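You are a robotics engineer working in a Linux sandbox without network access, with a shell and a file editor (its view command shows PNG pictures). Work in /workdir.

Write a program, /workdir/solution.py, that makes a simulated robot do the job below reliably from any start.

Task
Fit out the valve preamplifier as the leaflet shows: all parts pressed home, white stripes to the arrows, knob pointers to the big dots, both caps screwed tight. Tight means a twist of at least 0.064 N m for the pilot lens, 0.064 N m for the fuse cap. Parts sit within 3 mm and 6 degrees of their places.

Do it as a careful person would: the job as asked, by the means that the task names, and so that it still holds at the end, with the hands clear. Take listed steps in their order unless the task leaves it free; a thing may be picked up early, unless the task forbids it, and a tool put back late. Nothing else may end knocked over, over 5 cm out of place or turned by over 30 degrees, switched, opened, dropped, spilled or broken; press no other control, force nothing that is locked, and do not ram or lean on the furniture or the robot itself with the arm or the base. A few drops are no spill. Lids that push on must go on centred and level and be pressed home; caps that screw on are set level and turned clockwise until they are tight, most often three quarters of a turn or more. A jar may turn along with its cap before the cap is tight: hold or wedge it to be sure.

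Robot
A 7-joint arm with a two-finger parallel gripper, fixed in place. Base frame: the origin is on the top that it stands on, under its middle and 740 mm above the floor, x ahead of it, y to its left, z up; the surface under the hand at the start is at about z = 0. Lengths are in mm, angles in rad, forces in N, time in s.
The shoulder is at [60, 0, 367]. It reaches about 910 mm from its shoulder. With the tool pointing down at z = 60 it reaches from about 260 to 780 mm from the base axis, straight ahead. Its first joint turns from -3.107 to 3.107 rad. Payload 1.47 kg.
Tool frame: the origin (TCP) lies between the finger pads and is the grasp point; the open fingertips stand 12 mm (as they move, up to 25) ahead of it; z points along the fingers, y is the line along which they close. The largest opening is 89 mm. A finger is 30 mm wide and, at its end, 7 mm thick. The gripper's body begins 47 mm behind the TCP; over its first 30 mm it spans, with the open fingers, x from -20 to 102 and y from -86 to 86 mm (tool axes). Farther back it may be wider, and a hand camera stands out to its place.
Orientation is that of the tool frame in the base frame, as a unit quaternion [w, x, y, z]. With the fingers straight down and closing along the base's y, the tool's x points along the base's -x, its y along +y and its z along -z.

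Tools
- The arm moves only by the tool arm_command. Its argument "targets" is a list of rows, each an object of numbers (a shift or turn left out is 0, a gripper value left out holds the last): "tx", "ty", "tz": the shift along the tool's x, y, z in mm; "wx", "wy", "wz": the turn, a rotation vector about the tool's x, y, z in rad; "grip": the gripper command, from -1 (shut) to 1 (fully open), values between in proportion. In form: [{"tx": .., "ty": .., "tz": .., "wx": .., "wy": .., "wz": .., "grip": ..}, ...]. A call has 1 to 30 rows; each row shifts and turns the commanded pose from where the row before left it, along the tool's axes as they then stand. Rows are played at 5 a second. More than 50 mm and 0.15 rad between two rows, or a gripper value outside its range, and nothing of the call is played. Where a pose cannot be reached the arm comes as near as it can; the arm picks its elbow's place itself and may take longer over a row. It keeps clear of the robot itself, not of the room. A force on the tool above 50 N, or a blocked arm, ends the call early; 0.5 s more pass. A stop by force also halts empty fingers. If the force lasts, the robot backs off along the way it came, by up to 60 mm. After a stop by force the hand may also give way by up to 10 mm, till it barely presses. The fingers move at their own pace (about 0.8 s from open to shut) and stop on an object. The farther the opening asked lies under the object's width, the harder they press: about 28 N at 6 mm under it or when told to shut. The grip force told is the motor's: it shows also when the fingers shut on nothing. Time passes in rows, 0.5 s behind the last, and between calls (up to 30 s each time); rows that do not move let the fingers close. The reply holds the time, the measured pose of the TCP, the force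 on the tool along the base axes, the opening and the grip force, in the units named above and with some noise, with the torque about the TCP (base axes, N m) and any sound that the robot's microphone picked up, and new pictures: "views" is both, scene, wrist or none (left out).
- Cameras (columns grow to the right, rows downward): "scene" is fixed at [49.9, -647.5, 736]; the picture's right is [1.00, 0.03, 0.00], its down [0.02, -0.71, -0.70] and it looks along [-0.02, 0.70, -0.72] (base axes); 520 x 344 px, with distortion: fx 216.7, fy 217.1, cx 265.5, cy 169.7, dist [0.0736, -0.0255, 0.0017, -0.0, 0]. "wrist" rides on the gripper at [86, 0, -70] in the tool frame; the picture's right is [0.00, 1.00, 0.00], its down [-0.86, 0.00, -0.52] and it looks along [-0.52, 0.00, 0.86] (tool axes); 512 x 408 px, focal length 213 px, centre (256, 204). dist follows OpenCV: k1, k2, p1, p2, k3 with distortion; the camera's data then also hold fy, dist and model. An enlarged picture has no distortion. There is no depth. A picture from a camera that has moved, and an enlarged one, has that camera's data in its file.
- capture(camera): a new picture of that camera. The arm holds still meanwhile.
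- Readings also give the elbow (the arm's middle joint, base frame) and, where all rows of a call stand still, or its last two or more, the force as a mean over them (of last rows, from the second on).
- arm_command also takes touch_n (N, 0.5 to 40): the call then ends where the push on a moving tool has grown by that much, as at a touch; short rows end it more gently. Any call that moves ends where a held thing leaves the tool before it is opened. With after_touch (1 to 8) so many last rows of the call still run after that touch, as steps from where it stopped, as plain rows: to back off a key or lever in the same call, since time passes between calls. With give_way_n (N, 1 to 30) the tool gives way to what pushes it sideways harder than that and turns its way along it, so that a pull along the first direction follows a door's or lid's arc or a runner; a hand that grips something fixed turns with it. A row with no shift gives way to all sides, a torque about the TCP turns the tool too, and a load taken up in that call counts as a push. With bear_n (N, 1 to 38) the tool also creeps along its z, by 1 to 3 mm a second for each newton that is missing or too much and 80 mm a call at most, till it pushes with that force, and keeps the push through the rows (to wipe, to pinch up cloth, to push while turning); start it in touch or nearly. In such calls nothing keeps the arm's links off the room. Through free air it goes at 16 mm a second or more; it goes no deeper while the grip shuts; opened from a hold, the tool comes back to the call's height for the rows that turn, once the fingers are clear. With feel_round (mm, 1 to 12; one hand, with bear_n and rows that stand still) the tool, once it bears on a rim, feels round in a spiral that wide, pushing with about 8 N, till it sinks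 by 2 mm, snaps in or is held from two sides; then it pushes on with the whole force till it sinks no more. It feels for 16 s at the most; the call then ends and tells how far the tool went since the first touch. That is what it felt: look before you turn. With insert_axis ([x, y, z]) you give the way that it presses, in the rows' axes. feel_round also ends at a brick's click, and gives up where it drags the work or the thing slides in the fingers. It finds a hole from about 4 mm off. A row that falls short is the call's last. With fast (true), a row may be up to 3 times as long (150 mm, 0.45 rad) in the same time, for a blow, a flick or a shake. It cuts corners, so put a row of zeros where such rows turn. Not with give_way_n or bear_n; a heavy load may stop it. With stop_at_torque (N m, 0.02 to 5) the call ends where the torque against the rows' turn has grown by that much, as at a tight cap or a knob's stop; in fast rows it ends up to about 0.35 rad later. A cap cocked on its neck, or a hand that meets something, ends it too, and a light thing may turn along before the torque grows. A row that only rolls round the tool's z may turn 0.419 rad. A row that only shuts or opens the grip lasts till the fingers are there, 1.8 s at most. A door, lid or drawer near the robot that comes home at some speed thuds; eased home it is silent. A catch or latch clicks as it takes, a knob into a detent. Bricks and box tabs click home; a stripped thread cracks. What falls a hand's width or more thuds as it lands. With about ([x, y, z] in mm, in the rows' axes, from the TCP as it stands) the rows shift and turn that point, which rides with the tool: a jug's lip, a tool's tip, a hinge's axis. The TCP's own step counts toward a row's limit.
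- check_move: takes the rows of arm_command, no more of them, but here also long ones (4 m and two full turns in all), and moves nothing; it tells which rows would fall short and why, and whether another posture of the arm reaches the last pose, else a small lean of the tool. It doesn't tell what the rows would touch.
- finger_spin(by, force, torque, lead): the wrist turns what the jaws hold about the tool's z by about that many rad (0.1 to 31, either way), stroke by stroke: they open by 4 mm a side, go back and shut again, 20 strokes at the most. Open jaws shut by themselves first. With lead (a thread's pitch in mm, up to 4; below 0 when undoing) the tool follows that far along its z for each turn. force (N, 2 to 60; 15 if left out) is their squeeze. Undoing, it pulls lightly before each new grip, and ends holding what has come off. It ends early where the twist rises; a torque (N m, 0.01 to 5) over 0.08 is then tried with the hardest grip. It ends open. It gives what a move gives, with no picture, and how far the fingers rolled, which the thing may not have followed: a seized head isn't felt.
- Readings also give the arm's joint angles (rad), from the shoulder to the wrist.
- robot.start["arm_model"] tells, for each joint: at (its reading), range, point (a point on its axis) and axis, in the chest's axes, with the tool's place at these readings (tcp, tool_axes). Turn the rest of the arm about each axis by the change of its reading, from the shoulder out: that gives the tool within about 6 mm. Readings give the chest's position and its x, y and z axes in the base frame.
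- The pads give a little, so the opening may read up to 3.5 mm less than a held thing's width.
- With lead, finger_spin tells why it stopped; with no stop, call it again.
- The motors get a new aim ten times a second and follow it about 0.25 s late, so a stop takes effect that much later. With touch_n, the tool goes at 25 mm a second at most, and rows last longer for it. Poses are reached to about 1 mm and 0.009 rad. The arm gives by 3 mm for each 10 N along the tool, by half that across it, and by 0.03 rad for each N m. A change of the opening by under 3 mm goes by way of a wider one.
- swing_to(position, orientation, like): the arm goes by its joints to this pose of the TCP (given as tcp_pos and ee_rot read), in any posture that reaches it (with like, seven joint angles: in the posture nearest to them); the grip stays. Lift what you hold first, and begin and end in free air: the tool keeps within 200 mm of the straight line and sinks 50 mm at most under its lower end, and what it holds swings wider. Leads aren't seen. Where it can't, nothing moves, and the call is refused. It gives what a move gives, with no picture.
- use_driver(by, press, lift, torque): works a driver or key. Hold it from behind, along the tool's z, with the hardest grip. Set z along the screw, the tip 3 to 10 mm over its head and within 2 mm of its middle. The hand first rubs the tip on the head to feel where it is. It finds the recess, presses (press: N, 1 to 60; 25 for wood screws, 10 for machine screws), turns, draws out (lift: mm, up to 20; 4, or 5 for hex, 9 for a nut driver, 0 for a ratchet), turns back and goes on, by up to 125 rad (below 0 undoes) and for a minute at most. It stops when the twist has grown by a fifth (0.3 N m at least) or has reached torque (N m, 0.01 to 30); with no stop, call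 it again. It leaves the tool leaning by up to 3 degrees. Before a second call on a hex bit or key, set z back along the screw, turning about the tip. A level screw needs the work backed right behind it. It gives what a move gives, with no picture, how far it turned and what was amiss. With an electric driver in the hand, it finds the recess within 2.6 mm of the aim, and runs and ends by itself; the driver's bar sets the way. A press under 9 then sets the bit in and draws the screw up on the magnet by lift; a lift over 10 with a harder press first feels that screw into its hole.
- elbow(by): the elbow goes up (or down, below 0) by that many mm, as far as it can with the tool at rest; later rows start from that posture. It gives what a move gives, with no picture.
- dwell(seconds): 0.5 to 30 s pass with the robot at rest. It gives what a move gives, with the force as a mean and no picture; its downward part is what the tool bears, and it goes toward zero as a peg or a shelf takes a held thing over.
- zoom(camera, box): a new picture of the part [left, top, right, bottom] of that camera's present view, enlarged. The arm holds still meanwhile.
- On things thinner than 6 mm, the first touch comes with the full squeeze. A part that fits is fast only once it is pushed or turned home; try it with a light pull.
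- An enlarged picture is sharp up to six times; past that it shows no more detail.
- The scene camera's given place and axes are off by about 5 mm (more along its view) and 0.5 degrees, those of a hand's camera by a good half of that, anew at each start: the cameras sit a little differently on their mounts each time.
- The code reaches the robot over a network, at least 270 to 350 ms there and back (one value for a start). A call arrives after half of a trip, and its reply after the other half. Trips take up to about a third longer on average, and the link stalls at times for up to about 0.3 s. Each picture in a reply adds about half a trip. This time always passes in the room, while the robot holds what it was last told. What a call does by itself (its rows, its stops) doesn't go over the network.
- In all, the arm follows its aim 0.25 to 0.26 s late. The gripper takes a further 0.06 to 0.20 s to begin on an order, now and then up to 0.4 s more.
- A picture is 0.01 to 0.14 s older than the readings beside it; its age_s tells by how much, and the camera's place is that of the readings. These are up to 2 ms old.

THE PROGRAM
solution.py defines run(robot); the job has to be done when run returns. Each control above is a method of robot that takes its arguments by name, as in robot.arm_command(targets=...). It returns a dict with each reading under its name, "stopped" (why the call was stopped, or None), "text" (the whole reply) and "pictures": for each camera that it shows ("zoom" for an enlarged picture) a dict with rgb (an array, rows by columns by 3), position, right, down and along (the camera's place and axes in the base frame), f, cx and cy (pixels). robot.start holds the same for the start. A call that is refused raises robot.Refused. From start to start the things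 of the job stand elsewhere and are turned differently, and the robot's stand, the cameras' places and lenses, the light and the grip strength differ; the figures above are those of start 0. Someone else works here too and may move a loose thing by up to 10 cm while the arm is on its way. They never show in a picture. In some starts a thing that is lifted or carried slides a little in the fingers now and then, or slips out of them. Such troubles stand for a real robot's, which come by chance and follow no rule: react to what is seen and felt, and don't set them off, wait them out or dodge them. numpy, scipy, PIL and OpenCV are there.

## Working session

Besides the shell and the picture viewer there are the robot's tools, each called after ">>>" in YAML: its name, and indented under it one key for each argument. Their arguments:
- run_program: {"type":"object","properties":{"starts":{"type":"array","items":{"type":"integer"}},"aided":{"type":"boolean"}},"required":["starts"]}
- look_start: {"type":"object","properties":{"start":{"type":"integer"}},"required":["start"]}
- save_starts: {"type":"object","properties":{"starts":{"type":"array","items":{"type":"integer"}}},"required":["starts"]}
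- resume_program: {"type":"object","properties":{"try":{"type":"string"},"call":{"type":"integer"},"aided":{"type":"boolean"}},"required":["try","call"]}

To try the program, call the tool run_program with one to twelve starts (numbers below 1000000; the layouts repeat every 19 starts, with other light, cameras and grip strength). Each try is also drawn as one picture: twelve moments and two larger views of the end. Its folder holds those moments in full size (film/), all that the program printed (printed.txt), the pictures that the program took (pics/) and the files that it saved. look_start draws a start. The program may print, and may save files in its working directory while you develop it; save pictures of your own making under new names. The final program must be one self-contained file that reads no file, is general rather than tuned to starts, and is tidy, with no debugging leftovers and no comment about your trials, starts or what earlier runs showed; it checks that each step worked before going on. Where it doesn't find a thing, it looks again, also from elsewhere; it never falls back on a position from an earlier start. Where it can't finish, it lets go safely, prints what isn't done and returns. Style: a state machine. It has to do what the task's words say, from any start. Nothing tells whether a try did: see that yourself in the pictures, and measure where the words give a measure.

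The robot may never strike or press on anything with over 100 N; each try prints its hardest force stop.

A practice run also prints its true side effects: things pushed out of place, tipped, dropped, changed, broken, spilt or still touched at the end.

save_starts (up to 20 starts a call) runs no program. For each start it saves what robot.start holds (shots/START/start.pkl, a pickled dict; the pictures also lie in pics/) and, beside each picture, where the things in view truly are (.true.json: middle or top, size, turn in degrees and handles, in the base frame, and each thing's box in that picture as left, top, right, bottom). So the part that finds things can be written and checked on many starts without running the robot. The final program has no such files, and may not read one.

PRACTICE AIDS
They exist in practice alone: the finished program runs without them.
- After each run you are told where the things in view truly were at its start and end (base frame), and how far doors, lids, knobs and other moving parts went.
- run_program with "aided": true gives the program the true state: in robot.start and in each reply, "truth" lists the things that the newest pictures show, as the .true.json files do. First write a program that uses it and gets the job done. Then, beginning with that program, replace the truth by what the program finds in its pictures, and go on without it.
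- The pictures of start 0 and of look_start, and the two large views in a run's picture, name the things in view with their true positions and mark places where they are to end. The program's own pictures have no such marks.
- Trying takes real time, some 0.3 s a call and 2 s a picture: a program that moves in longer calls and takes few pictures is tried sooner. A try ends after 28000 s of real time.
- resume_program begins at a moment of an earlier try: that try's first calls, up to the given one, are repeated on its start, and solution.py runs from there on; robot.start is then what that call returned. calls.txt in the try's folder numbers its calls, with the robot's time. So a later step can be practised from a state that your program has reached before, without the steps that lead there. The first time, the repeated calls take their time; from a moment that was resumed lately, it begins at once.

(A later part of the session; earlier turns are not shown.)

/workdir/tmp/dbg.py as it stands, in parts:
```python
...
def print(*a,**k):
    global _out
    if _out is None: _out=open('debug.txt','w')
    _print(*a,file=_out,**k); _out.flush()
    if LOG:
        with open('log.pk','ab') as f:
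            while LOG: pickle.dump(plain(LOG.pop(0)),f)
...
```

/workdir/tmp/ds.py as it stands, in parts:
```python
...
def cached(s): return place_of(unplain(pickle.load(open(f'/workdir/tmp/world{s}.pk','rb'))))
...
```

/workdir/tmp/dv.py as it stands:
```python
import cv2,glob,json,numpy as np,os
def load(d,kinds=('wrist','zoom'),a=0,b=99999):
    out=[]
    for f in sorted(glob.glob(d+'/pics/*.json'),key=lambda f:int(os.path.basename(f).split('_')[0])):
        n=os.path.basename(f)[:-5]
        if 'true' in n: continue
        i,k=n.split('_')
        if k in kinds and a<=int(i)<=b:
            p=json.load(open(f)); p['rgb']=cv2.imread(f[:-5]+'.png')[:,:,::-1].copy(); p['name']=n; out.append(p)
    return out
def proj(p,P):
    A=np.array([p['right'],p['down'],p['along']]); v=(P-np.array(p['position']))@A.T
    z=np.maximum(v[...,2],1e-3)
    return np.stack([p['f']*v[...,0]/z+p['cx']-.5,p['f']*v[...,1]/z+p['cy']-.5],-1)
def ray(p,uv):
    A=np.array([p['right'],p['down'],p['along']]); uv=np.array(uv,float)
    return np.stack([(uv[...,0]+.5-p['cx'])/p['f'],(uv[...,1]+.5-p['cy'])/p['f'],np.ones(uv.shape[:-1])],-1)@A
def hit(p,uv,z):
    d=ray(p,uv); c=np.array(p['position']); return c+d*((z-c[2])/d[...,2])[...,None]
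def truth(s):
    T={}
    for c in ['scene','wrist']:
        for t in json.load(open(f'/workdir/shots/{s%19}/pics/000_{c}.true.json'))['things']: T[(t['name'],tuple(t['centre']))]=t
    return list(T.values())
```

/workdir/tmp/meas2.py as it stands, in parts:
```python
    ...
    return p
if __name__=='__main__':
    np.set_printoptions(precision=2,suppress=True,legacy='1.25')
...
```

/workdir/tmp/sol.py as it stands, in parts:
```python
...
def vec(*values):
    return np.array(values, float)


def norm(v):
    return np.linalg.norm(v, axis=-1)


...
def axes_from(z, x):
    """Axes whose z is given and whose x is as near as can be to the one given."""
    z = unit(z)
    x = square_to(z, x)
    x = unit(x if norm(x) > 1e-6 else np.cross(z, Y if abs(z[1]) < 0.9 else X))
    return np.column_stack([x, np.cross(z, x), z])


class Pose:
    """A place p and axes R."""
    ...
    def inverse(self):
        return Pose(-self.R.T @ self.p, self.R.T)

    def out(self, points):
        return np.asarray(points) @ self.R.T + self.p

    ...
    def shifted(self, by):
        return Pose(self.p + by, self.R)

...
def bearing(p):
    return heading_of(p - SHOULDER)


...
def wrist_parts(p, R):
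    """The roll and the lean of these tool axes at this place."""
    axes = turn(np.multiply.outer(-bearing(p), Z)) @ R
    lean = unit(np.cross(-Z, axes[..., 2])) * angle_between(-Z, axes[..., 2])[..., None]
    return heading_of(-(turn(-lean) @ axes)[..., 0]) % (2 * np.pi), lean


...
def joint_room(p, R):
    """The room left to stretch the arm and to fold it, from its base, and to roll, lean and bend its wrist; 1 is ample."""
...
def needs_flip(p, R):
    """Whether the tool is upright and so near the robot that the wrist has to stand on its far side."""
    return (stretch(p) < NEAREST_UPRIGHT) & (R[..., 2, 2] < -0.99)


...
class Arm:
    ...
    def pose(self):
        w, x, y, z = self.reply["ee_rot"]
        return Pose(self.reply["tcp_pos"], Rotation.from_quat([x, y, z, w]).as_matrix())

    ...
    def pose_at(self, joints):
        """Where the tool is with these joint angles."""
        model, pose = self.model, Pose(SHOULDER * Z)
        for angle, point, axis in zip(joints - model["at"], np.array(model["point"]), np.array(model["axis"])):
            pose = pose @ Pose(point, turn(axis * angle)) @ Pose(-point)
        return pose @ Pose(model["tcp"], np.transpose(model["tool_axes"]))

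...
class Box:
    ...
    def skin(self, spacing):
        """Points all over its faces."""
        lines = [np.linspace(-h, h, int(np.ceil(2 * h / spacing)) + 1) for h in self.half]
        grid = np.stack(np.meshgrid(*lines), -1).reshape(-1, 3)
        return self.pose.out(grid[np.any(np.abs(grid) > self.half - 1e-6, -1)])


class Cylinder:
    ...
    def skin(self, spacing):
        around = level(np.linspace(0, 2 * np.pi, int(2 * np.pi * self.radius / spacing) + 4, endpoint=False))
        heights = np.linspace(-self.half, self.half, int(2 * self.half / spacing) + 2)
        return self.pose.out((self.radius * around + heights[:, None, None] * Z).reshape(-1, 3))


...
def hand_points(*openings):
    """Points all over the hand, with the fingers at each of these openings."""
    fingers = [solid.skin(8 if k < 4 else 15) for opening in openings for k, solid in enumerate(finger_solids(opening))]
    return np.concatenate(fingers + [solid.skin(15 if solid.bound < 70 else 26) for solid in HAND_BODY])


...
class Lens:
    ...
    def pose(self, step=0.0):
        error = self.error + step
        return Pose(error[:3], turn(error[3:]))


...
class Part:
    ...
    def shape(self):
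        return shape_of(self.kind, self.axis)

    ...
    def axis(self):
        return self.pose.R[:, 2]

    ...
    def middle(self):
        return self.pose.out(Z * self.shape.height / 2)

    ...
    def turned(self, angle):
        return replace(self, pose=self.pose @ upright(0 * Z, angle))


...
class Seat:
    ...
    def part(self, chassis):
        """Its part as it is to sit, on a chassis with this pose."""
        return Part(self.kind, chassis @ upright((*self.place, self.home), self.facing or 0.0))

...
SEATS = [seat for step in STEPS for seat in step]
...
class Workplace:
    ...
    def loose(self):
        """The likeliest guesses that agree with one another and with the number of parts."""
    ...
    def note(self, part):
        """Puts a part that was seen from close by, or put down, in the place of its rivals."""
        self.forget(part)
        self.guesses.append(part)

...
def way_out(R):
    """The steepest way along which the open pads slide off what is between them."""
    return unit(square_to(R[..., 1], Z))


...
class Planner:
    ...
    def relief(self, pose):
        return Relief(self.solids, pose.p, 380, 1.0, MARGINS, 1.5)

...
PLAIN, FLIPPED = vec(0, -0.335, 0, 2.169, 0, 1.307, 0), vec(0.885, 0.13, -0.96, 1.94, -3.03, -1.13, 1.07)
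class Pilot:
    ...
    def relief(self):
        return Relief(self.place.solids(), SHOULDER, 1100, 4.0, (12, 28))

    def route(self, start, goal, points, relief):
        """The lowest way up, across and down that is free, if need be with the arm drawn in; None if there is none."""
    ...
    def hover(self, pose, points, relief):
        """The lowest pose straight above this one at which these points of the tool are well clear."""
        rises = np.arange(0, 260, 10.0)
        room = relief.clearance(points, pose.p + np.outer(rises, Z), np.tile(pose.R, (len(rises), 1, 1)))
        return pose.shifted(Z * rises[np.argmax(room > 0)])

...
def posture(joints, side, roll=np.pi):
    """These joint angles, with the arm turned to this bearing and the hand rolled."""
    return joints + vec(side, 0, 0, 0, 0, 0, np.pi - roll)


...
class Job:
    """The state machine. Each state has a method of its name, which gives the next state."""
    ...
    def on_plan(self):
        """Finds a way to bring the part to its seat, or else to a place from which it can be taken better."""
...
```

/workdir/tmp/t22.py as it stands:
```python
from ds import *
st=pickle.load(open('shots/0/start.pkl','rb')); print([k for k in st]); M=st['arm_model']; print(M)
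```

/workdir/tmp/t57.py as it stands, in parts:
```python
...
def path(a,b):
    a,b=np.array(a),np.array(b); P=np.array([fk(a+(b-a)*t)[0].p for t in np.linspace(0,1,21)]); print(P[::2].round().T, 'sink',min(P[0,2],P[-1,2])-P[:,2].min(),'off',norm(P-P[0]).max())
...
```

>>> run_program:
  starts: [286,288,289,290,293,295,298,299,302,303]

```text
start 286: the program ran to its end; ended at 1358 s after 792 calls; force stops 0; side effects: none; picture: runs/032_start286/film.png
truly, at the start (base frame, mm): preamplifier chassis middle [275.0, 390.0, 56.0], turned -90.0 degrees; cartridge fuse middle [151.0, 128.0, 16.0], turned 73.0 degrees; short glass valve middle [135.0, 799.0, 39.0], turned -99.0 degrees; short glass valve middle [79.0, 652.0, 39.0], turned -76.0 degrees; short glass valve middle [434.0, 677.0, 39.0], turned 20.0 degrees; tall glass valve middle [90.0, 556.0, 19.0], turned -13.0 degrees; tall glass valve middle [111.0, 483.0, 19.0], turned 116.0 degrees; rectifier glass valve middle [401.0, 600.0, 47.0], turned -83.0 degrees; input transformer middle [259.0, 604.0, 41.0], turned -61.0 degrees; output transformer middle [101.0, 360.0, 35.0], turned -119.0 degrees; valve shield middle [429.0, 371.0, 43.0], turned -111.0 degrees; valve shield middle [231.0, 118.0, 43.0], turned -34.0 degrees; valve shield middle [318.0, 173.0, 43.0], turned 156.0 degrees; pointer knob middle [307.0, 88.0, 10.0], turned -135.0 degrees; pointer knob middle [411.0, -47.0, 10.0], turned 77.0 degrees; pointer knob middle [432.0, 165.0, 10.0], turned -25.0 degrees
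truly, at the end (base frame, mm): preamplifier chassis middle [275.0, 390.0, 56.0], turned -90.0 degrees; short glass valve middle [281.0, 390.0, 95.0], turned -89.0 degrees; short glass valve middle [281.0, 454.0, 95.0], turned -89.0 degrees; short glass valve middle [281.0, 326.0, 95.0], turned -90.0 degrees; tall glass valve middle [345.0, 450.0, 109.0], turned -90.0 degrees; tall glass valve middle [345.0, 518.0, 109.0], turned -90.0 degrees; rectifier glass valve middle [345.0, 382.0, 103.0], turned -89.0 degrees; input transformer middle [281.0, 518.0, 91.0], turned -92.0 degrees; output transformer middle [281.0, 262.0, 91.0], turned -91.0 degrees; valve shield middle [281.0, 326.0, 97.0], turned -148.0 degrees; valve shield middle [281.0, 454.0, 97.0], turned -106.0 degrees; valve shield middle [281.0, 390.0, 97.0], turned -19.0 degrees; pointer knob middle [209.0, 309.0, 66.0], turned -89.0 degrees; pointer knob middle [209.0, 417.0, 66.0], turned -90.0 degrees; pointer knob middle [209.0, 363.0, 66.0], turned -89.0 degrees; pointer knob middle [209.0, 471.0, 66.0], turned -90.0 degrees
pick: the fingers did not close on the black knob
All parts are fitted.

start 288: the program ran to its end; ended at 1302 s after 735 calls; force stops 0; side effects: none; picture: runs/032_start288/film.png
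truly, at the start (base frame, mm): preamplifier chassis middle [488.0, -177.0, 56.0], turned 180.0 degrees; cartridge fuse middle [274.0, 33.0, 16.0], turned -7.0 degrees; short glass valve middle [802.0, 8.0, 39.0], turned -166.0 degrees; short glass valve middle [692.0, 94.0, 39.0], turned 151.0 degrees; short glass valve middle [830.0, -249.0, 45.0], turned -17.0 degrees; tall glass valve middle [806.0, -339.0, 19.0], turned 100.0 degrees; tall glass valve middle [502.0, -334.0, 19.0], turned 67.0 degrees; rectifier glass valve middle [877.0, -42.0, 47.0], turned -114.0 degrees; input transformer middle [611.0, -337.0, 35.0], turned 133.0 degrees; output transformer middle [621.0, 75.0, 35.0], turned -109.0 degrees; valve shield middle [222.0, -235.0, 43.0], turned -164.0 degrees; valve shield middle [358.0, -334.0, 43.0], turned -142.0 degrees; valve shield middle [228.0, -465.0, 43.0], turned -89.0 degrees; pointer knob middle [165.0, -77.0, 10.0], turned 57.0 degrees; pointer knob middle [359.0, -23.0, 10.0], turned 63.0 degrees; pointer knob middle [493.0, 49.0, 10.0], turned -137.0 degrees
truly, at the end (base frame, mm): preamplifier chassis middle [488.0, -177.0, 56.0], turned -180.0 degrees; short glass valve middle [424.0, -183.0, 95.0], turned 180.0 degrees; tall glass valve middle [548.0, -247.0, 109.0], turned -179.0 degrees; tall glass valve middle [616.0, -247.0, 109.0], turned 180.0 degrees; rectifier glass valve middle [480.0, -247.0, 103.0], turned 180.0 degrees; input transformer middle [616.0, -183.0, 91.0], turned -180.0 degrees; output transformer middle [360.0, -183.0, 91.0], turned -180.0 degrees; valve shield middle [488.0, -183.0, 97.0], turned 59.0 degrees; valve shield middle [552.0, -183.0, 97.0], turned -151.0 degrees; valve shield middle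 [424.0, -183.0, 97.0], turned -55.0 degrees; pointer knob middle [569.0, -111.0, 66.0], turned -180.0 degrees; pointer knob middle [461.0, -111.0, 66.0], turned 180.0 degrees; pointer knob middle [515.0, -111.0, 66.0], turned 179.0 degrees; pointer knob middle [407.0, -111.0, 66.0], turned -180.0 degrees; pilot lens middle [623.0, -111.0, 74.0], turned 85.0 degrees; fuse cap middle [353.0, -111.0, 78.0], turned 13.0 degrees
All parts are fitted.

start 289: the program ran to its end; ended at 1490 s after 861 calls; force stops 0; side effects: none; picture: runs/032_start289/film.png
truly, at the start (base frame, mm): preamplifier chassis middle [275.0, 390.0, 56.0], turned -90.0 degrees; short glass valve middle [109.0, 572.0, 39.0], turned -89.0 degrees; short glass valve middle [258.0, 757.0, 45.0], turned -45.0 degrees; short glass valve middle [59.0, 657.0, 39.0], turned -163.0 degrees; tall glass valve middle [442.0, 711.0, 19.0], turned 43.0 degrees; tall glass valve middle [413.0, 482.0, 19.0], turned -155.0 degrees; rectifier glass valve middle [428.0, 550.0, 47.0], turned -57.0 degrees; input transformer middle [24.0, 773.0, 35.0], turned -6.0 degrees; output transformer middle [99.0, 358.0, 35.0], turned -178.0 degrees; valve shield middle [290.0, 104.0, 43.0], turned -137.0 degrees; valve shield middle [362.0, 142.0, 43.0], turned -13.0 degrees; valve shield middle [431.0, 192.0, 43.0], turned 138.0 degrees; pointer knob middle [301.0, 22.0, 10.0], turned -68.0 degrees; pointer knob middle [493.0, 129.0, 10.0], turned 159.0 degrees; pointer knob middle [430.0, 304.0, 10.0], turned 121.0 degrees; pointer knob middle [502.0, 26.0, 10.0], turned 88.0 degrees
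truly, at the end (base frame, mm): preamplifier chassis middle [275.0, 390.0, 56.0], turned -90.0 degrees; short glass valve middle [281.0, 390.0, 95.0], turned -91.0 degrees; short glass valve middle [280.0, 326.0, 95.0], turned -89.0 degrees; short glass valve middle [281.0, 454.0, 95.0], turned -89.0 degrees; tall glass valve middle [345.0, 450.0, 109.0], turned -91.0 degrees; tall glass valve middle [345.0, 518.0, 109.0], turned -90.0 degrees; rectifier glass valve middle [345.0, 382.0, 103.0], turned -91.0 degrees; input transformer middle [281.0, 518.0, 91.0], turned -90.0 degrees; output transformer middle [280.0, 262.0, 91.0], turned -90.0 degrees; valve shield middle [281.0, 454.0, 97.0], turned 68.0 degrees; valve shield middle [281.0, 390.0, 97.0], turned -98.0 degrees; valve shield middle [280.0, 326.0, 97.0], turned -54.0 degrees; pointer knob middle [208.0, 309.0, 66.0], turned -90.0 degrees; pointer knob middle [209.0, 363.0, 66.0], turned -90.0 degrees; pointer knob middle [209.0, 417.0, 66.0], turned -90.0 degrees; pointer knob middle [209.0, 471.0, 66.0], turned -90.0 degrees
All parts are fitted.

start 290: the program ran to its end; ended at 1649 s after 944 calls; force stops 0; side effects: none; picture: runs/032_start290/film.png
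truly, at the start (base frame, mm): preamplifier chassis middle [390.0, -275.0, 56.0], turned 180.0 degrees; cartridge fuse middle [218.0, -63.0, 16.0], turned -2.0 degrees; short glass valve middle [791.0, -371.0, 39.0], turned 142.0 degrees; short glass valve middle [464.0, -116.0, 39.0], turned -165.0 degrees; short glass valve middle [580.0, -95.0, 39.0], turned -106.0 degrees; tall glass valve middle [636.0, -484.0, 18.0], turned 33.0 degrees; tall glass valve middle [429.0, -449.0, 19.0], turned 83.0 degrees; rectifier glass valve middle [726.0, -490.0, 16.0], turned -108.0 degrees; input transformer middle [383.0, -88.0, 35.0], turned -14.0 degrees; output transformer middle [572.0, -24.0, 35.0], turned -155.0 degrees; valve shield middle [97.0, -516.0, 43.0], turned -69.0 degrees; valve shield middle [108.0, -380.0, 43.0], turned -7.0 degrees; valve shield middle [23.0, -187.0, 43.0], turned -125.0 degrees; pointer knob middle [182.0, -363.0, 10.0], turned -119.0 degrees; pointer knob middle [318.0, -103.0, 10.0], turned -34.0 degrees; pointer knob middle [312.0, -445.0, 10.0], turned 180.0 degrees
truly, at the end (base frame, mm): preamplifier chassis middle [390.0, -275.0, 56.0], turned -180.0 degrees; short glass valve middle [326.0, -281.0, 95.0], turned -179.0 degrees; tall glass valve middle [518.0, -344.0, 109.0], turned -180.0 degrees; tall glass valve middle [450.0, -345.0, 109.0], turned 179.0 degrees; rectifier glass valve middle [382.0, -345.0, 103.0], turned -180.0 degrees; input transformer middle [518.0, -280.0, 91.0], turned -180.0 degrees; output transformer middle [262.0, -281.0, 91.0], turned 180.0 degrees; valve shield middle [454.0, -281.0, 97.0], turned 142.0 degrees; valve shield middle [390.0, -281.0, 97.0], turned 172.0 degrees; valve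 shield middle [326.0, -281.0, 97.0], turned -155.0 degrees; pointer knob middle [471.0, -209.0, 66.0], turned 180.0 degrees; pointer knob middle [417.0, -209.0, 66.0], turned 180.0 degrees; pointer knob middle [363.0, -209.0, 66.0], turned -180.0 degrees; pointer knob middle [309.0, -209.0, 66.0], turned 180.0 degrees; pilot lens middle [525.0, -208.0, 74.0], turned -12.0 degrees; fuse cap middle [255.0, -209.0, 78.0], turned 5.0 degrees
All parts are fitted.

start 293: the program ran to its end; ended at 585 s after 314 calls; force stops 0; side effects: none; picture: runs/032_start293/film.png
truly, at the start (base frame, mm): preamplifier chassis middle [462.0, -146.0, 56.0], turned -135.0 degrees; short glass valve middle [445.0, 183.0, 39.0], turned -122.0 degrees; short glass valve middle [167.0, 209.0, 18.0], turned 54.0 degrees; short glass valve middle [278.0, -98.0, 39.0], turned 118.0 degrees; tall glass valve middle [352.0, 3.0, 19.0], turned 100.0 degrees; tall glass valve middle [209.0, -10.0, 19.0], turned -171.0 degrees; rectifier glass valve middle [249.0, -213.0, 47.0], turned -133.0 degrees; input transformer middle [366.0, 236.0, 35.0], turned 129.0 degrees; output transformer middle [399.0, 43.0, 35.0], turned 146.0 degrees; valve shield middle [796.0, -231.0, 43.0], turned 19.0 degrees; valve shield middle [699.0, -412.0, 43.0], turned 118.0 degrees; valve shield middle [673.0, -146.0, 43.0], turned -10.0 degrees; pointer knob middle [603.0, -195.0, 10.0], turned 124.0 degrees; pointer knob middle [742.0, -194.0, 10.0], turned 81.0 degrees; pointer knob middle [722.0, -94.0, 10.0], turned -123.0 degrees; pointer knob middle [621.0, -267.0, 10.0], turned -112.0 degrees
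truly, at the end (base frame, mm): preamplifier chassis middle [461.0, -146.0, 56.0], turned -135.0 degrees; short glass valve middle [511.0, -105.0, 95.0], turned -135.0 degrees; short glass valve middle [250.0, 322.0, 17.0], turned 85.0 degrees; short glass valve middle [466.0, -150.0, 95.0], turned -136.0 degrees; tall glass valve middle [553.0, -153.0, 109.0], turned -134.0 degrees; tall glass valve middle [601.0, -105.0, 109.0], turned -135.0 degrees; rectifier glass valve middle [506.0, -201.0, 103.0], turned -135.0 degrees; input transformer middle [366.0, 236.0, 35.0], turned 129.0 degrees; output transformer middle [399.0, 43.0, 35.0], turned 146.0 degrees; valve shield middle [796.0, -231.0, 43.0], turned 19.0 degrees; valve shield middle [699.0, -412.0, 43.0], turned 118.0 degrees; valve shield middle [673.0, -146.0, 43.0], turned -10.0 degrees; pointer knob middle [603.0, -195.0, 10.0], turned 124.0 degrees; pointer knob middle [742.0, -194.0, 10.0], turned 81.0 degrees; pointer knob middle [621.0, -267.0, 10.0], turned -112.0 degrees; pilot bulb middle [756.0, -118.0, 14.0], turned -56.0 degrees
carry: there is no free way for the hand
Not done: right pre valve, left shield, middle shield, right shield, input transformer, output transformer, gain knob, bass knob, treble knob, level knob, bulb, fuse, pilot lens, fuse cap

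start 295: the program ran to its end; ended at 1647 s after 971 calls; force stops 1, the hardest at 53 N; side effects: none; picture: runs/032_start295/film.png
truly, at the start (base frame, mm): preamplifier chassis middle [386.0, 128.0, 56.0], turned -43.0 degrees; short glass valve middle [763.0, 120.0, 39.0], turned -107.0 degrees; short glass valve middle [636.0, 108.0, 39.0], turned -110.0 degrees; short glass valve middle [435.0, 470.0, 39.0], turned 146.0 degrees; tall glass valve middle [688.0, 281.0, 59.0], turned -155.0 degrees; tall glass valve middle [751.0, 250.0, 19.0], turned 120.0 degrees; rectifier glass valve middle [473.0, 364.0, 47.0], turned -86.0 degrees; input transformer middle [497.0, 222.0, 35.0], turned -54.0 degrees; output transformer middle [376.0, 411.0, 35.0], turned 74.0 degrees; valve shield middle [259.0, -168.0, 43.0], turned -72.0 degrees; valve shield middle [283.0, -311.0, 43.0], turned 52.0 degrees; valve shield middle [144.0, -312.0, 43.0], turned -179.0 degrees; pointer knob middle [479.0, -70.0, 10.0], turned -71.0 degrees; pointer knob middle [414.0, -124.0, 10.0], turned -154.0 degrees; pointer knob middle [355.0, -75.0, 10.0], turned -108.0 degrees; pointer knob middle [339.0, -145.0, 10.0], turned -47.0 degrees
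truly, at the end (base frame, mm): preamplifier chassis middle [386.0, 128.0, 56.0], turned -43.0 degrees; short glass valve middle [436.0, 89.0, 95.0], turned -41.0 degrees; short glass valve middle [390.0, 132.0, 95.0], turned -44.0 degrees; short glass valve middle [343.0, 176.0, 95.0], turned -41.0 degrees; tall glass valve middle [390.0, 220.0, 109.0], turned -43.0 degrees; tall glass valve middle [340.0, 267.0, 109.0], turned -43.0 degrees; rectifier glass valve middle [439.0, 174.0, 103.0], turned -42.0 degrees; input transformer middle [296.0, 220.0, 91.0], turned -44.0 degrees; output transformer middle [483.0, 45.0, 91.0], turned -43.0 degrees; valve shield middle [343.0, 176.0, 97.0], turned -32.0 degrees; valve shield middle [436.0, 89.0, 97.0], turned -19.0 degrees; valve shield middle [390.0, 132.0, 97.0], turned -61.0 degrees; pointer knob middle [399.0, 24.0, 66.0], turned -44.0 degrees; pointer knob middle [360.0, 61.0, 66.0], turned -43.0 degrees; pointer knob middle [321.0, 98.0, 66.0], turned -42.0 degrees; pointer knob middle [281.0, 135.0, 66.0], turned -43.0 degrees
All parts are fitted.

start 298: the program ran to its end; ended at 1481 s after 866 calls; force stops 0; side effects: none; picture: runs/032_start298/film.png
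truly, at the start (base frame, mm): preamplifier chassis middle [275.0, 340.0, 56.0], turned -90.0 degrees; cartridge fuse middle [167.0, 62.0, 16.0], turned 76.0 degrees; short glass valve middle [415.0, 702.0, 39.0], turned -38.0 degrees; short glass valve middle [35.0, 378.0, 39.0], turned -144.0 degrees; short glass valve middle [421.0, 575.0, 39.0], turned -105.0 degrees; tall glass valve middle [119.0, 627.0, 18.0], turned -104.0 degrees; tall glass valve middle [443.0, 430.0, 19.0], turned -178.0 degrees; rectifier glass valve middle [123.0, 738.0, 47.0], turned -150.0 degrees; input transformer middle [499.0, 611.0, 35.0], turned -34.0 degrees; output transformer middle [191.0, 738.0, 35.0], turned -10.0 degrees; valve shield middle [431.0, 174.0, 43.0], turned -144.0 degrees; valve shield middle [270.0, -128.0, 43.0], turned -80.0 degrees; valve shield middle [247.0, -51.0, 43.0], turned -145.0 degrees; pointer knob middle [113.0, 349.0, 10.0], turned 98.0 degrees; pointer knob middle [416.0, 101.0, 10.0], turned -74.0 degrees; pointer knob middle [331.0, -55.0, 10.0], turned 134.0 degrees
truly, at the end (base frame, mm): preamplifier chassis middle [275.0, 340.0, 56.0], turned -90.0 degrees; short glass valve middle [281.0, 276.0, 95.0], turned -90.0 degrees; tall glass valve middle [345.0, 400.0, 109.0], turned -91.0 degrees; tall glass valve middle [345.0, 468.0, 109.0], turned -92.0 degrees; rectifier glass valve middle [345.0, 332.0, 103.0], turned -92.0 degrees; input transformer middle [281.0, 468.0, 91.0], turned -90.0 degrees; output transformer middle [281.0, 212.0, 91.0], turned -88.0 degrees; valve shield middle [281.0, 404.0, 97.0], turned -156.0 degrees; valve shield middle [281.0, 340.0, 97.0], turned -55.0 degrees; valve shield middle [281.0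, 276.0, 97.0], turned -135.0 degrees; pointer knob middle [209.0, 421.0, 66.0], turned -90.0 degrees; pointer knob middle [209.0, 313.0, 66.0], turned -89.0 degrees; pointer knob middle [209.0, 367.0, 66.0], turned -90.0 degrees; pointer knob middle [209.0, 259.0, 66.0], turned -91.0 degrees; pilot lens middle [209.0, 475.0, 74.0], turned 31.0 degrees; fuse cap middle [209.0, 205.0, 78.0], turned 132.0 degrees
pick: the fingers did not close on the lens
All parts are fitted.

start 299: the program ran to its end; ended at 1608 s after 932 calls; force stops 0; side effects: none; picture: runs/032_start299/film.png
truly, at the start (base frame, mm): preamplifier chassis middle [275.0, 390.0, 56.0], turned -90.0 degrees; cartridge fuse middle [198.0, 116.0, 16.0], turned 94.0 degrees; short glass valve middle [48.0, 720.0, 39.0], turned 147.0 degrees; short glass valve middle [122.0, 387.0, 39.0], turned 45.0 degrees; short glass valve middle [114.0, 745.0, 39.0], turned -109.0 degrees; tall glass valve middle [433.0, 630.0, 19.0], turned 147.0 degrees; tall glass valve middle [92.0, 464.0, 19.0], turned 94.0 degrees; rectifier glass valve middle [109.0, 617.0, 47.0], turned -55.0 degrees; input transformer middle [270.0, 615.0, 41.0], turned -60.0 degrees; output transformer middle [427.0, 342.0, 35.0], turned 87.0 degrees; valve shield middle [293.0, 113.0, 43.0], turned 133.0 degrees; valve shield middle [534.0, 50.0, 43.0], turned 147.0 degrees; valve shield middle [466.0, 20.0, 43.0], turned -96.0 degrees; pointer knob middle [282.0, 2.0, 10.0], turned 167.0 degrees; pointer knob middle [359.0, 37.0, 10.0], turned 72.0 degrees; pointer knob middle [356.0, -55.0, 10.0], turned 110.0 degrees
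truly, at the end (base frame, mm): preamplifier chassis middle [275.0, 390.0, 56.0], turned -90.0 degrees; short glass valve middle [281.0, 326.0, 95.0], turned -88.0 degrees; tall glass valve middle [344.0, 518.0, 109.0], turned -90.0 degrees; tall glass valve middle [345.0, 450.0, 109.0], turned -90.0 degrees; rectifier glass valve middle [345.0, 382.0, 103.0], turned -90.0 degrees; input transformer middle [280.0, 518.0, 91.0], turned -90.0 degrees; output transformer middle [281.0, 262.0, 91.0], turned -91.0 degrees; valve shield middle [281.0, 454.0, 97.0], turned 62.0 degrees; valve shield middle [281.0, 390.0, 97.0], turned 124.0 degrees; valve shield middle [281.0, 326.0, 97.0], turned -37.0 degrees; pointer knob middle [209.0, 309.0, 66.0], turned -86.0 degrees; pointer knob middle [209.0, 417.0, 66.0], turned -90.0 degrees; pointer knob middle [209.0, 363.0, 66.0], turned -90.0 degrees; pointer knob middle [209.0, 471.0, 66.0], turned -88.0 degrees; pilot lens middle [208.0, 525.0, 74.0], turned -173.0 degrees; fuse cap middle [209.0, 255.0, 78.0], turned -99.0 degrees
the right power valve does not sit right
the bass knob does not sit right
All parts are fitted.

start 302: the program ran to its end; ended at 1661 s after 965 calls; force stops 0; side effects: none; picture: runs/032_start302/film.png
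truly, at the start (base frame, mm): preamplifier chassis middle [138.0, 377.0, 56.0], turned 13.0 degrees; cartridge fuse middle [186.0, 191.0, 16.0], turned 71.0 degrees; short glass valve middle [403.0, 703.0, 39.0], turned 67.0 degrees; short glass valve middle [77.0, 561.0, 39.0], turned -102.0 degrees; short glass valve middle [341.0, 567.0, 24.0], turned -160.0 degrees; tall glass valve middle [445.0, 469.0, 19.0], turned -150.0 degrees; tall glass valve middle [268.0, 560.0, 18.0], turned -91.0 degrees; rectifier glass valve middle [483.0, 681.0, 47.0], turned 107.0 degrees; input transformer middle [404.0, 609.0, 35.0], turned -11.0 degrees; output transformer middle [367.0, 479.0, 35.0], turned 102.0 degrees; valve shield middle [435.0, 257.0, 43.0], turned -56.0 degrees; valve shield middle [384.0, 130.0, 43.0], turned -144.0 degrees; valve shield middle [275.0, 72.0, 43.0], turned -144.0 degrees; pointer knob middle [360.0, -25.0, 10.0], turned 173.0 degrees; pointer knob middle [288.0, -20.0, 10.0], turned -51.0 degrees; pointer knob middle [469.0, 121.0, 10.0], turned 135.0 degrees
truly, at the end (base frame, mm): preamplifier chassis middle [138.0, 377.0, 56.0], turned 13.0 degrees; short glass valve middle [137.0, 383.0, 95.0], turned 13.0 degrees; short glass valve middle [74.0, 368.0, 95.0], turned 16.0 degrees; short glass valve middle [199.0, 397.0, 95.0], turned 11.0 degrees; tall glass valve middle [-3.0, 416.0, 109.0], turned 13.0 degrees; tall glass valve middle [64.0, 432.0, 109.0], turned 11.0 degrees; rectifier glass valve middle [130.0, 447.0, 103.0], turned 15.0 degrees; input transformer middle [12.0, 354.0, 91.0], turned 10.0 degrees; output transformer middle [261.0, 412.0, 91.0], turned 13.0 degrees; valve shield middle [199.0, 397.0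, 97.0], turned -35.0 degrees; valve shield middle [74.0, 368.0, 97.0], turned -164.0 degrees; valve shield middle [137.0, 383.0, 97.0], turned 178.0 degrees; pointer knob middle [74.0, 294.0, 66.0], turned 13.0 degrees; pointer knob middle [179.0, 319.0, 66.0], turned 13.0 degrees; pointer knob middle [127.0, 307.0, 66.0], turned 13.0 degrees; pointer knob middle [232.0, 331.0, 66.0], turned 14.0 degrees
the left power valve does not sit right
All parts are fitted.

start 303: the program ran to its end; ended at 1655 s after 916 calls; force stops 0; side effects: none; picture: runs/032_start303/film.png
truly, at the start (base frame, mm): preamplifier chassis middle [415.0, 163.0, 56.0], turned -44.0 degrees; cartridge fuse middle [256.0, 58.0, 16.0], turned 12.0 degrees; short glass valve middle [800.0, 306.0, 19.0], turned -48.0 degrees; short glass valve middle [538.0, 356.0, 39.0], turned 13.0 degrees; short glass valve middle [676.0, 373.0, 39.0], turned 26.0 degrees; tall glass valve middle [726.0, 141.0, 19.0], turned -61.0 degrees; tall glass valve middle [639.0, 160.0, 59.0], turned -95.0 degrees; rectifier glass valve middle [804.0, 195.0, 16.0], turned 45.0 degrees; input transformer middle [479.0, 397.0, 35.0], turned -31.0 degrees; output transformer middle [585.0, 299.0, 41.0], turned -150.0 degrees; valve shield middle [326.0, 8.0, 43.0], turned 136.0 degrees; valve shield middle [177.0, -249.0, 43.0], turned 139.0 degrees; valve shield middle [194.0, -108.0, 43.0], turned -58.0 degrees; pointer knob middle [351.0, -47.0, 10.0], turned 172.0 degrees; pointer knob middle [283.0, -149.0, 10.0], turned -43.0 degrees; pointer knob middle [531.0, -42.0, 10.0], turned 177.0 degrees
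truly, at the end (base frame, mm): preamplifier chassis middle [415.0, 162.0, 56.0], turned -44.0 degrees; short glass valve middle [465.0, 122.0, 95.0], turned -47.0 degrees; short glass valve middle [373.0, 211.0, 95.0], turned -46.0 degrees; short glass valve middle [419.0, 167.0, 95.0], turned -43.0 degrees; tall glass valve middle [420.0, 255.0, 109.0], turned -43.0 degrees; tall glass valve middle [371.0, 302.0, 109.0], turned -44.0 degrees; rectifier glass valve middle [469.0, 207.0, 103.0], turned -44.0 degrees; input transformer middle [327.0, 255.0, 91.0], turned -44.0 degrees; output transformer middle [512.0, 78.0, 91.0], turned -45.0 degrees; valve shield middle [373.0, 211.0, 97.0], turned 150.0 degrees; valve shield middle [419.0, 167.0, 97.0], turned -93.0 degrees; valve shield middle [465.0, 122.0, 97.0], turned -7.0 degrees; pointer knob middle [428.0, 59.0, 66.0], turned -45.0 degrees; pointer knob middle [389.0, 96.0, 66.0], turned -45.0 degrees; pointer knob middle [350.0, 134.0, 66.0], turned -44.0 degrees; pointer knob middle [311.0, 171.0, 66.0], turned -44.0 degrees
All parts are fitted.
```

View /workdir/runs/032_start293/film.png

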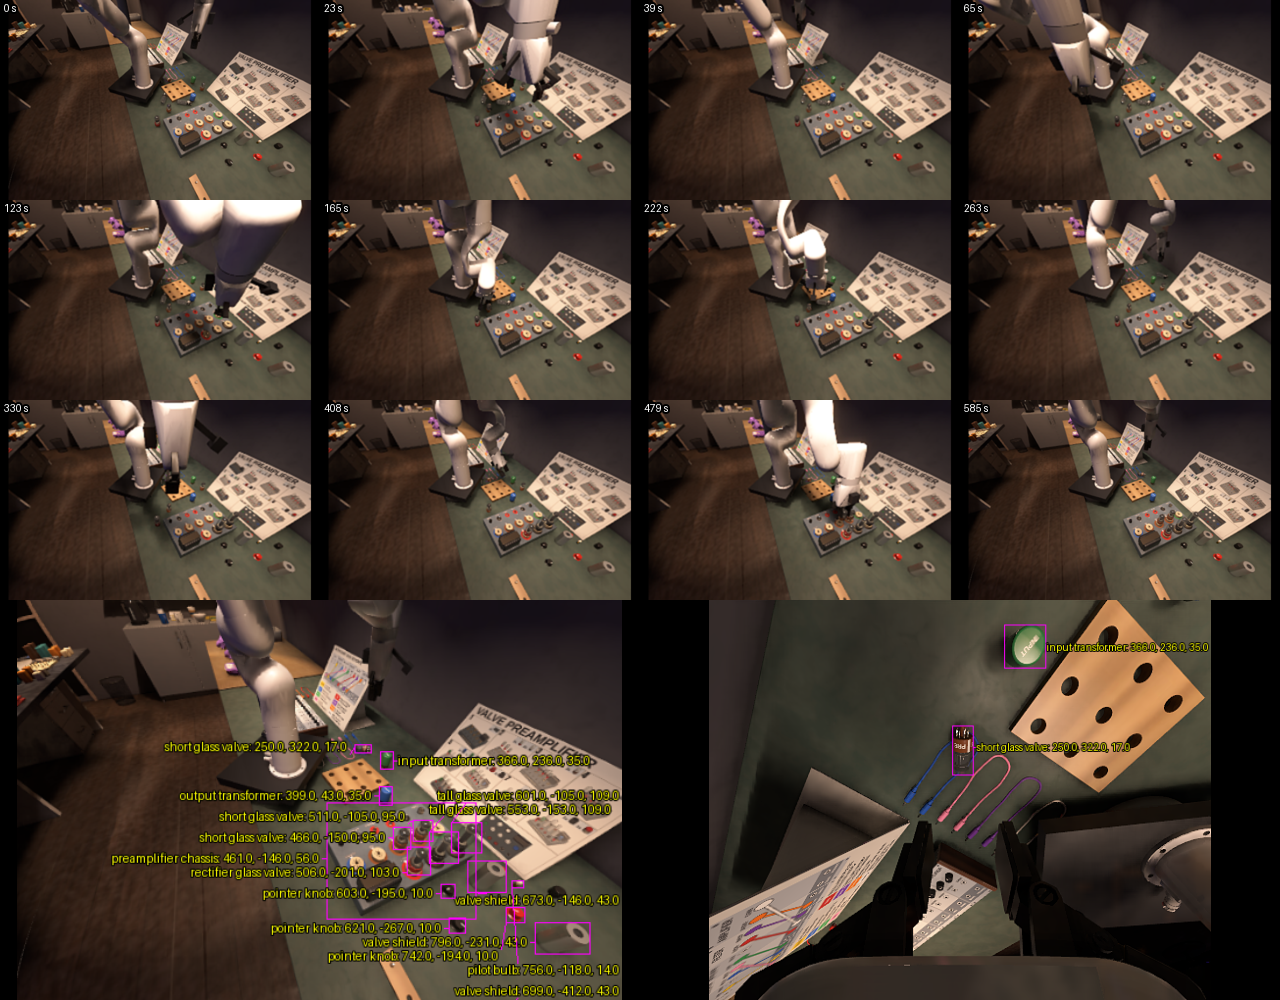

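```bash
cd /workdir; cp -r src tmp/src_032; ls runs/032_start293/pics | grep png | wc -l; ls runs/032_start293/pics | grep png | sed -n '38,80p' | tr '\n' ' '; cut -c1-100 runs/032_start293/calls.txt | sed -n '1,3p'; awk '{print $1,$2,$3,$4}' runs/032_start293/calls.txt | tail -130 | cut -c1-28 | tr '\n' ';' | cut -c1-3500
```

```text
92
066_zoom.png 068_zoom.png 069_zoom.png 076_zoom.png 079_zoom.png 083_zoom.png 086_zoom.png 090_zoom.png 093_zoom.png 097_zoom.png 101_zoom.png 104_zoom.png 115_zoom.png 117_zoom.png 126_zoom.png 132_zoom.png 135_zoom.png 138_zoom.png 142_zoom.png 155_zoom.png 164_zoom.png 168_zoom.png 172_zoom.png 183_zoom.png 185_zoom.png 197_zoom.png 200_zoom.png 203_zoom.png 209_zoom.png 212_zoom.png 215_zoom.png 220_zoom.png 230_zoom.png 232_zoom.png 245_zoom.png 248_zoom.png 251_zoom.png 256_zoom.png 260_zoom.png 263_zoom.png 272_zoom.png 275_zoom.png 282_zoom.png 1 6.7 s arm_command
2 11.5 s arm_command
3 11.8 s zoom
185 345.1 s arm_command;186 345.5 s zoom;187 347.6 s check_move;188 354.5 s arm_command;189 355.8 s arm_command;190 356.1 s zoom;191 357.6 s arm_command;192 359.2 s arm_command;193 360.7 s arm_command;194 361.8 s arm_command;195 362.8 s arm_command;196 364.2 s arm_command;197 366.2 s arm_command;198 369.5 s arm_command;199 369.8 s zoom;200 371.0 s arm_command;201 371.3 s zoom;202 372.8 s arm_command;203 373.9 s arm_command;204 375.0 s arm_command;205 376.0 s arm_command;206 377.0 s arm_command;207 378.1 s arm_command;208 379.1 s arm_command;209 383.3 s arm_command;210 384.7 s arm_command;211 386.3 s arm_command;212 387.3 s arm_command;213 387.6 s zoom;214 388.3 s check_move;215 390.8 s arm_command;216 391.1 s zoom;217 391.8 s check_move;218 394.6 s arm_command;219 395.0 s zoom;220 398.6 s arm_command;221 400.7 s swing_to;222 401.1 s check_move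;223 404.4 s arm_command;224 404.7 s zoom;225 405.6 s check_move;226 408.2 s arm_command;227 408.5 s zoom;228 410.8 s check_move;229 413.9 s arm_command;230 414.2 s zoom;231 415.7 s arm_command;232 417.3 s arm_command;233 418.7 s arm_command;234 419.8 s arm_command;235 420.8 s arm_command;236 422.4 s arm_command;237 424.4 s arm_command;238 428.2 s arm_command;239 428.5 s zoom;240 429.8 s arm_command;241 430.1 s zoom;242 431.5 s arm_command;243 432.6 s arm_command;244 436.4 s arm_command;245 437.8 s arm_command;246 439.1 s arm_command;247 440.4 s arm_command;248 440.8 s zoom;249 441.5 s check_move;250 445.4 s arm_command;251 445.7 s zoom;252 446.5 s check_move;253 448.5 s arm_command;254 448.8 s zoom;255 449.4 s check_move;256 452.6 s arm_command;257 452.9 s zoom;258 456.1 s arm_command;259 458.1 s swing_to;260 459.7 s check_move;261 462.9 s arm_command;262 463.2 s zoom;263 464.8 s arm_command;264 466.5 s arm_command;265 467.9 s arm_command;266 468.9 s arm_command;267 470.0 s arm_command;268 471.6 s arm_command;269 473.6 s arm_command;270 478.9 s arm_command;271 479.2 s zoom;272 480.4 s arm_command;273 480.7 s zoom;274 482.2 s arm_command;275 483.3 s arm_command;276 486.9 s arm_command;277 488.4 s arm_command;278 490.0 s arm_command;279 491.3 s arm_command;280 491.6 s zoom;281 492.2 s check_move;282 497.1 s arm_command;283 497.4 s zoom;284 497.9 s check_move;285 502.2 s arm_command;286 502.5 s zoom;287 503.7 s check_move;288 506.1 s arm_command;289 506.5 s zoom;290 507.3 s check_move;291 509.1 s arm_command;292 509.4 s zoom;293 523.0 s check_move;294 529.2 s arm_command;295 529.5 s zoom;296 531.0 s arm_command;297 532.6 s arm_command;298 534.2 s arm_command;299 535.2 s arm_command;300 536.2 s arm_command;301 537.6 s arm_command;302 539.7 s arm_command;303 542.9 s arm_command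;304 544.9 s swing_to;305 547.5 s arm_command;306 548.5 s arm_command;307 550.0 s arm_command;308 551.0 s swing_to;309 575.6 s arm_command;310 579.1 s arm_command;311 580.5 s arm_command;312 582.0 s arm_command;313 583.0 s arm_command;314 584.6 s arm_command;
```

```bash
cd /workdir; export OMP_NUM_THREADS=1; grep -l "Pilot(" tmp/*.py | tail -5; ls runs/032_start293/pics | tail -4; python3 - <<'E'
import json,glob
for f in sorted(glob.glob('runs/032_start293/pics/*zoom.json'))[-2:]:
    print(f,json.load(open(f)))
E
cat > tmp/t95.py <<'E'
import sys; sys.path.insert(0,'tmp')
from ds import *
W=cached(27); W.chassis_home=W.chassis.pose
for p in W.loose(): print(p.kind,p.middle.round(),p.axis.round(2),end='; ')
E
python3 tmp/t95.py; ls shots | head -3
```

```text
tmp/e5.py
tmp/final.py
tmp/sol.py
tmp/t14.py
tmp/t15.py
329_zoom.json
329_zoom.png
332_zoom.json
332_zoom.png
runs/032_start293/pics/329_zoom.json {'position': [237.1, 280.7, 226.2], 'right': [0.8592, 0.4691, -0.2039], 'down': [0.5089, -0.8244, 0.2476], 'along': [-0.052, -0.3164, -0.9472], 'f': 575.7, 'cx': 389.7, 'cy': 275.6, 'age_s': 0.056}
runs/032_start293/pics/332_zoom.json {'position': [280.6, 163.9, 134.1], 'right': [-0.6249, -0.7011, 0.3435], 'down': [-0.4727, 0.69, 0.5481], 'along': [-0.6212, 0.1802, -0.7626], 'f': 529.5, 'cx': 258.5, 'cy': 136.9, 'age_s': 0.027}
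black knob [ 603. -195.   10.] [0. 0. 1.]; black knob [ 623. -267.   10.] [0. 0. 1.]; shield [ 672. -145.   43.] [0. 0. 1.]; fuse cap [ 839. -105.   12.] [0. 0. 1.]; lens [ 805. -351.   16.] [0. 0. 1.]; input transformer [366. 237.  35.] [0. 0. 1.]; shield [ 797. -231.   43.] [0. 0. 1.]; output transformer [399.  43.  35.] [0. 0. 1.]; shield [ 700. -412.   43.] [0. 0. 1.]; rectifier [ 248. -213.   46.] [0. 0. 1.]; red knob [724. -93.  10.] [0. 0. 1.]; pre valve [446. 184.  38.] [0. 0. 1.]; pre valve [278. -98.  38.] [0. 0. 1.]; power valve [210. -10.  19.] [ 0.16 -0.99  0.  ]; red knob [ 743. -194.   10.] [0. 0. 1.]; bulb [ 758. -118.   14.] [0. 0. 1.]; power valve [353.   4.  18.] [-0.98 -0.2  -0.03]; pre valve [167. 209.  18.] [-0.77  0.62 -0.1 ]; fuse [ 495. -396.   16.] [0. 0. 1.]; 0
1
10
```

```bash
cd /workdir; export OMP_NUM_THREADS=1; cat > tmp/t95.py <<'E'
import sys; sys.path.insert(0,'tmp')
from ds import *
import sol; sol.print=lambda *a,**k:None; sol.LOG=[]; sol.world_of=lambda w:None
class R:
    start=pickle.load(open('shots/0/start.pkl','rb')); Refused=KeyError
def job(W):
    J=Job(R()); J.place=J.pilot.place=J.eye.place=W; W.chassis_home=W.chassis.pose
    J.arm.can_follow=lambda *a:True; J.pilot.straighten=lambda *a,**k:None
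    return J
def carry_ok(J,plan):
    pil=J.pilot; rel=pil.relief(); load=(plan.put.inverse()@plan.goal).out(J.part.shape.skin()); pts=np.r_[hand_points(round(plan.width)),load]
    a=plan.take.shifted(30*way_out(plan.take.R)); b=pil.hover(plan.put.shifted(Z*(plan.target.depth+25)),pts,rel)
    if needs_flip(b.p,b.R): return 'flip'
    rest=J.arm.pose_at(posture(PLAIN,np.clip(bearing(a.p),-1.5,1.5),np.clip(wrist_parts(a.p,a.R)[0],2,4.3)))
    return bool(pil.route(a,b,pts,rel)),bool(pil.route(a,rest,pts,rel)),bool(pil.route(rest,b,pts,rel)),joint_room(a.p,a.R),joint_room(b.p,b.R)
if __name__=='__main__':
    W=cached(27); J=job(W)
    v=[p for p in W.loose() if norm(p.middle-vec(167,209,18))<9][0]
    W.guesses=[p for p in W.loose() if p is v or p.kind not in('pre valve','power valve','rectifier')]; W.fitted=SEATS[:5]
    for marked,ang in ((False,0),(True,0),(True,.5),(True,-.5)):
        J.part=replace(v,pose=Pose(v.pose.p,axes_from(v.axis,Z)),marked=marked,sure=True).turned(ang); W.note(J.part); J.seat=SEATS[5]
        print(marked,ang,J.on_plan()); p=J.plan
        if p: print('  %.1f'%p.cost,bool(p.target.seat),p.put.p,p.put.R[:,2],p.take.R[:,2],carry_ok(J,p))
E
python3 tmp/t95.py
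```

```text
False 0 State.PICK
  4.2 False [420.68 378.78  33.84] [ 0.06 -0.25 -0.97] [-0.34 -0.15 -0.93] (True, True, True, array([7.64, 2.58, 3.17, 2.42, 0.97, 1.12]), array([3.13, 7.09, 7.79, 3.48, 1.1 , 1.28]))
True 0 State.PICK
  4.2 False [420.68 378.78  33.84] [ 0.06 -0.25 -0.97] [-0.34 -0.15 -0.93] (True, True, True, array([7.64, 2.58, 3.17, 2.42, 0.97, 1.12]), array([3.13, 7.09, 7.79, 3.48, 1.1 , 1.28]))
True 0.5 State.PICK
  4.2 False [420.68 378.78  33.84] [ 0.06 -0.25 -0.97] [-0.34 -0.15 -0.93] (True, True, True, array([7.64, 2.58, 3.17, 2.42, 0.97, 1.12]), array([3.13, 7.09, 7.79, 3.48, 1.1 , 1.28]))
True -0.5 State.PICK
  4.2 False [420.68 378.78  33.84] [ 0.06 -0.25 -0.97] [-0.34 -0.15 -0.93] (True, True, True, array([7.64, 2.58, 3.17, 2.42, 0.97, 1.12]), array([3.13, 7.09, 7.79, 3.48, 1.1 , 1.28]))
```

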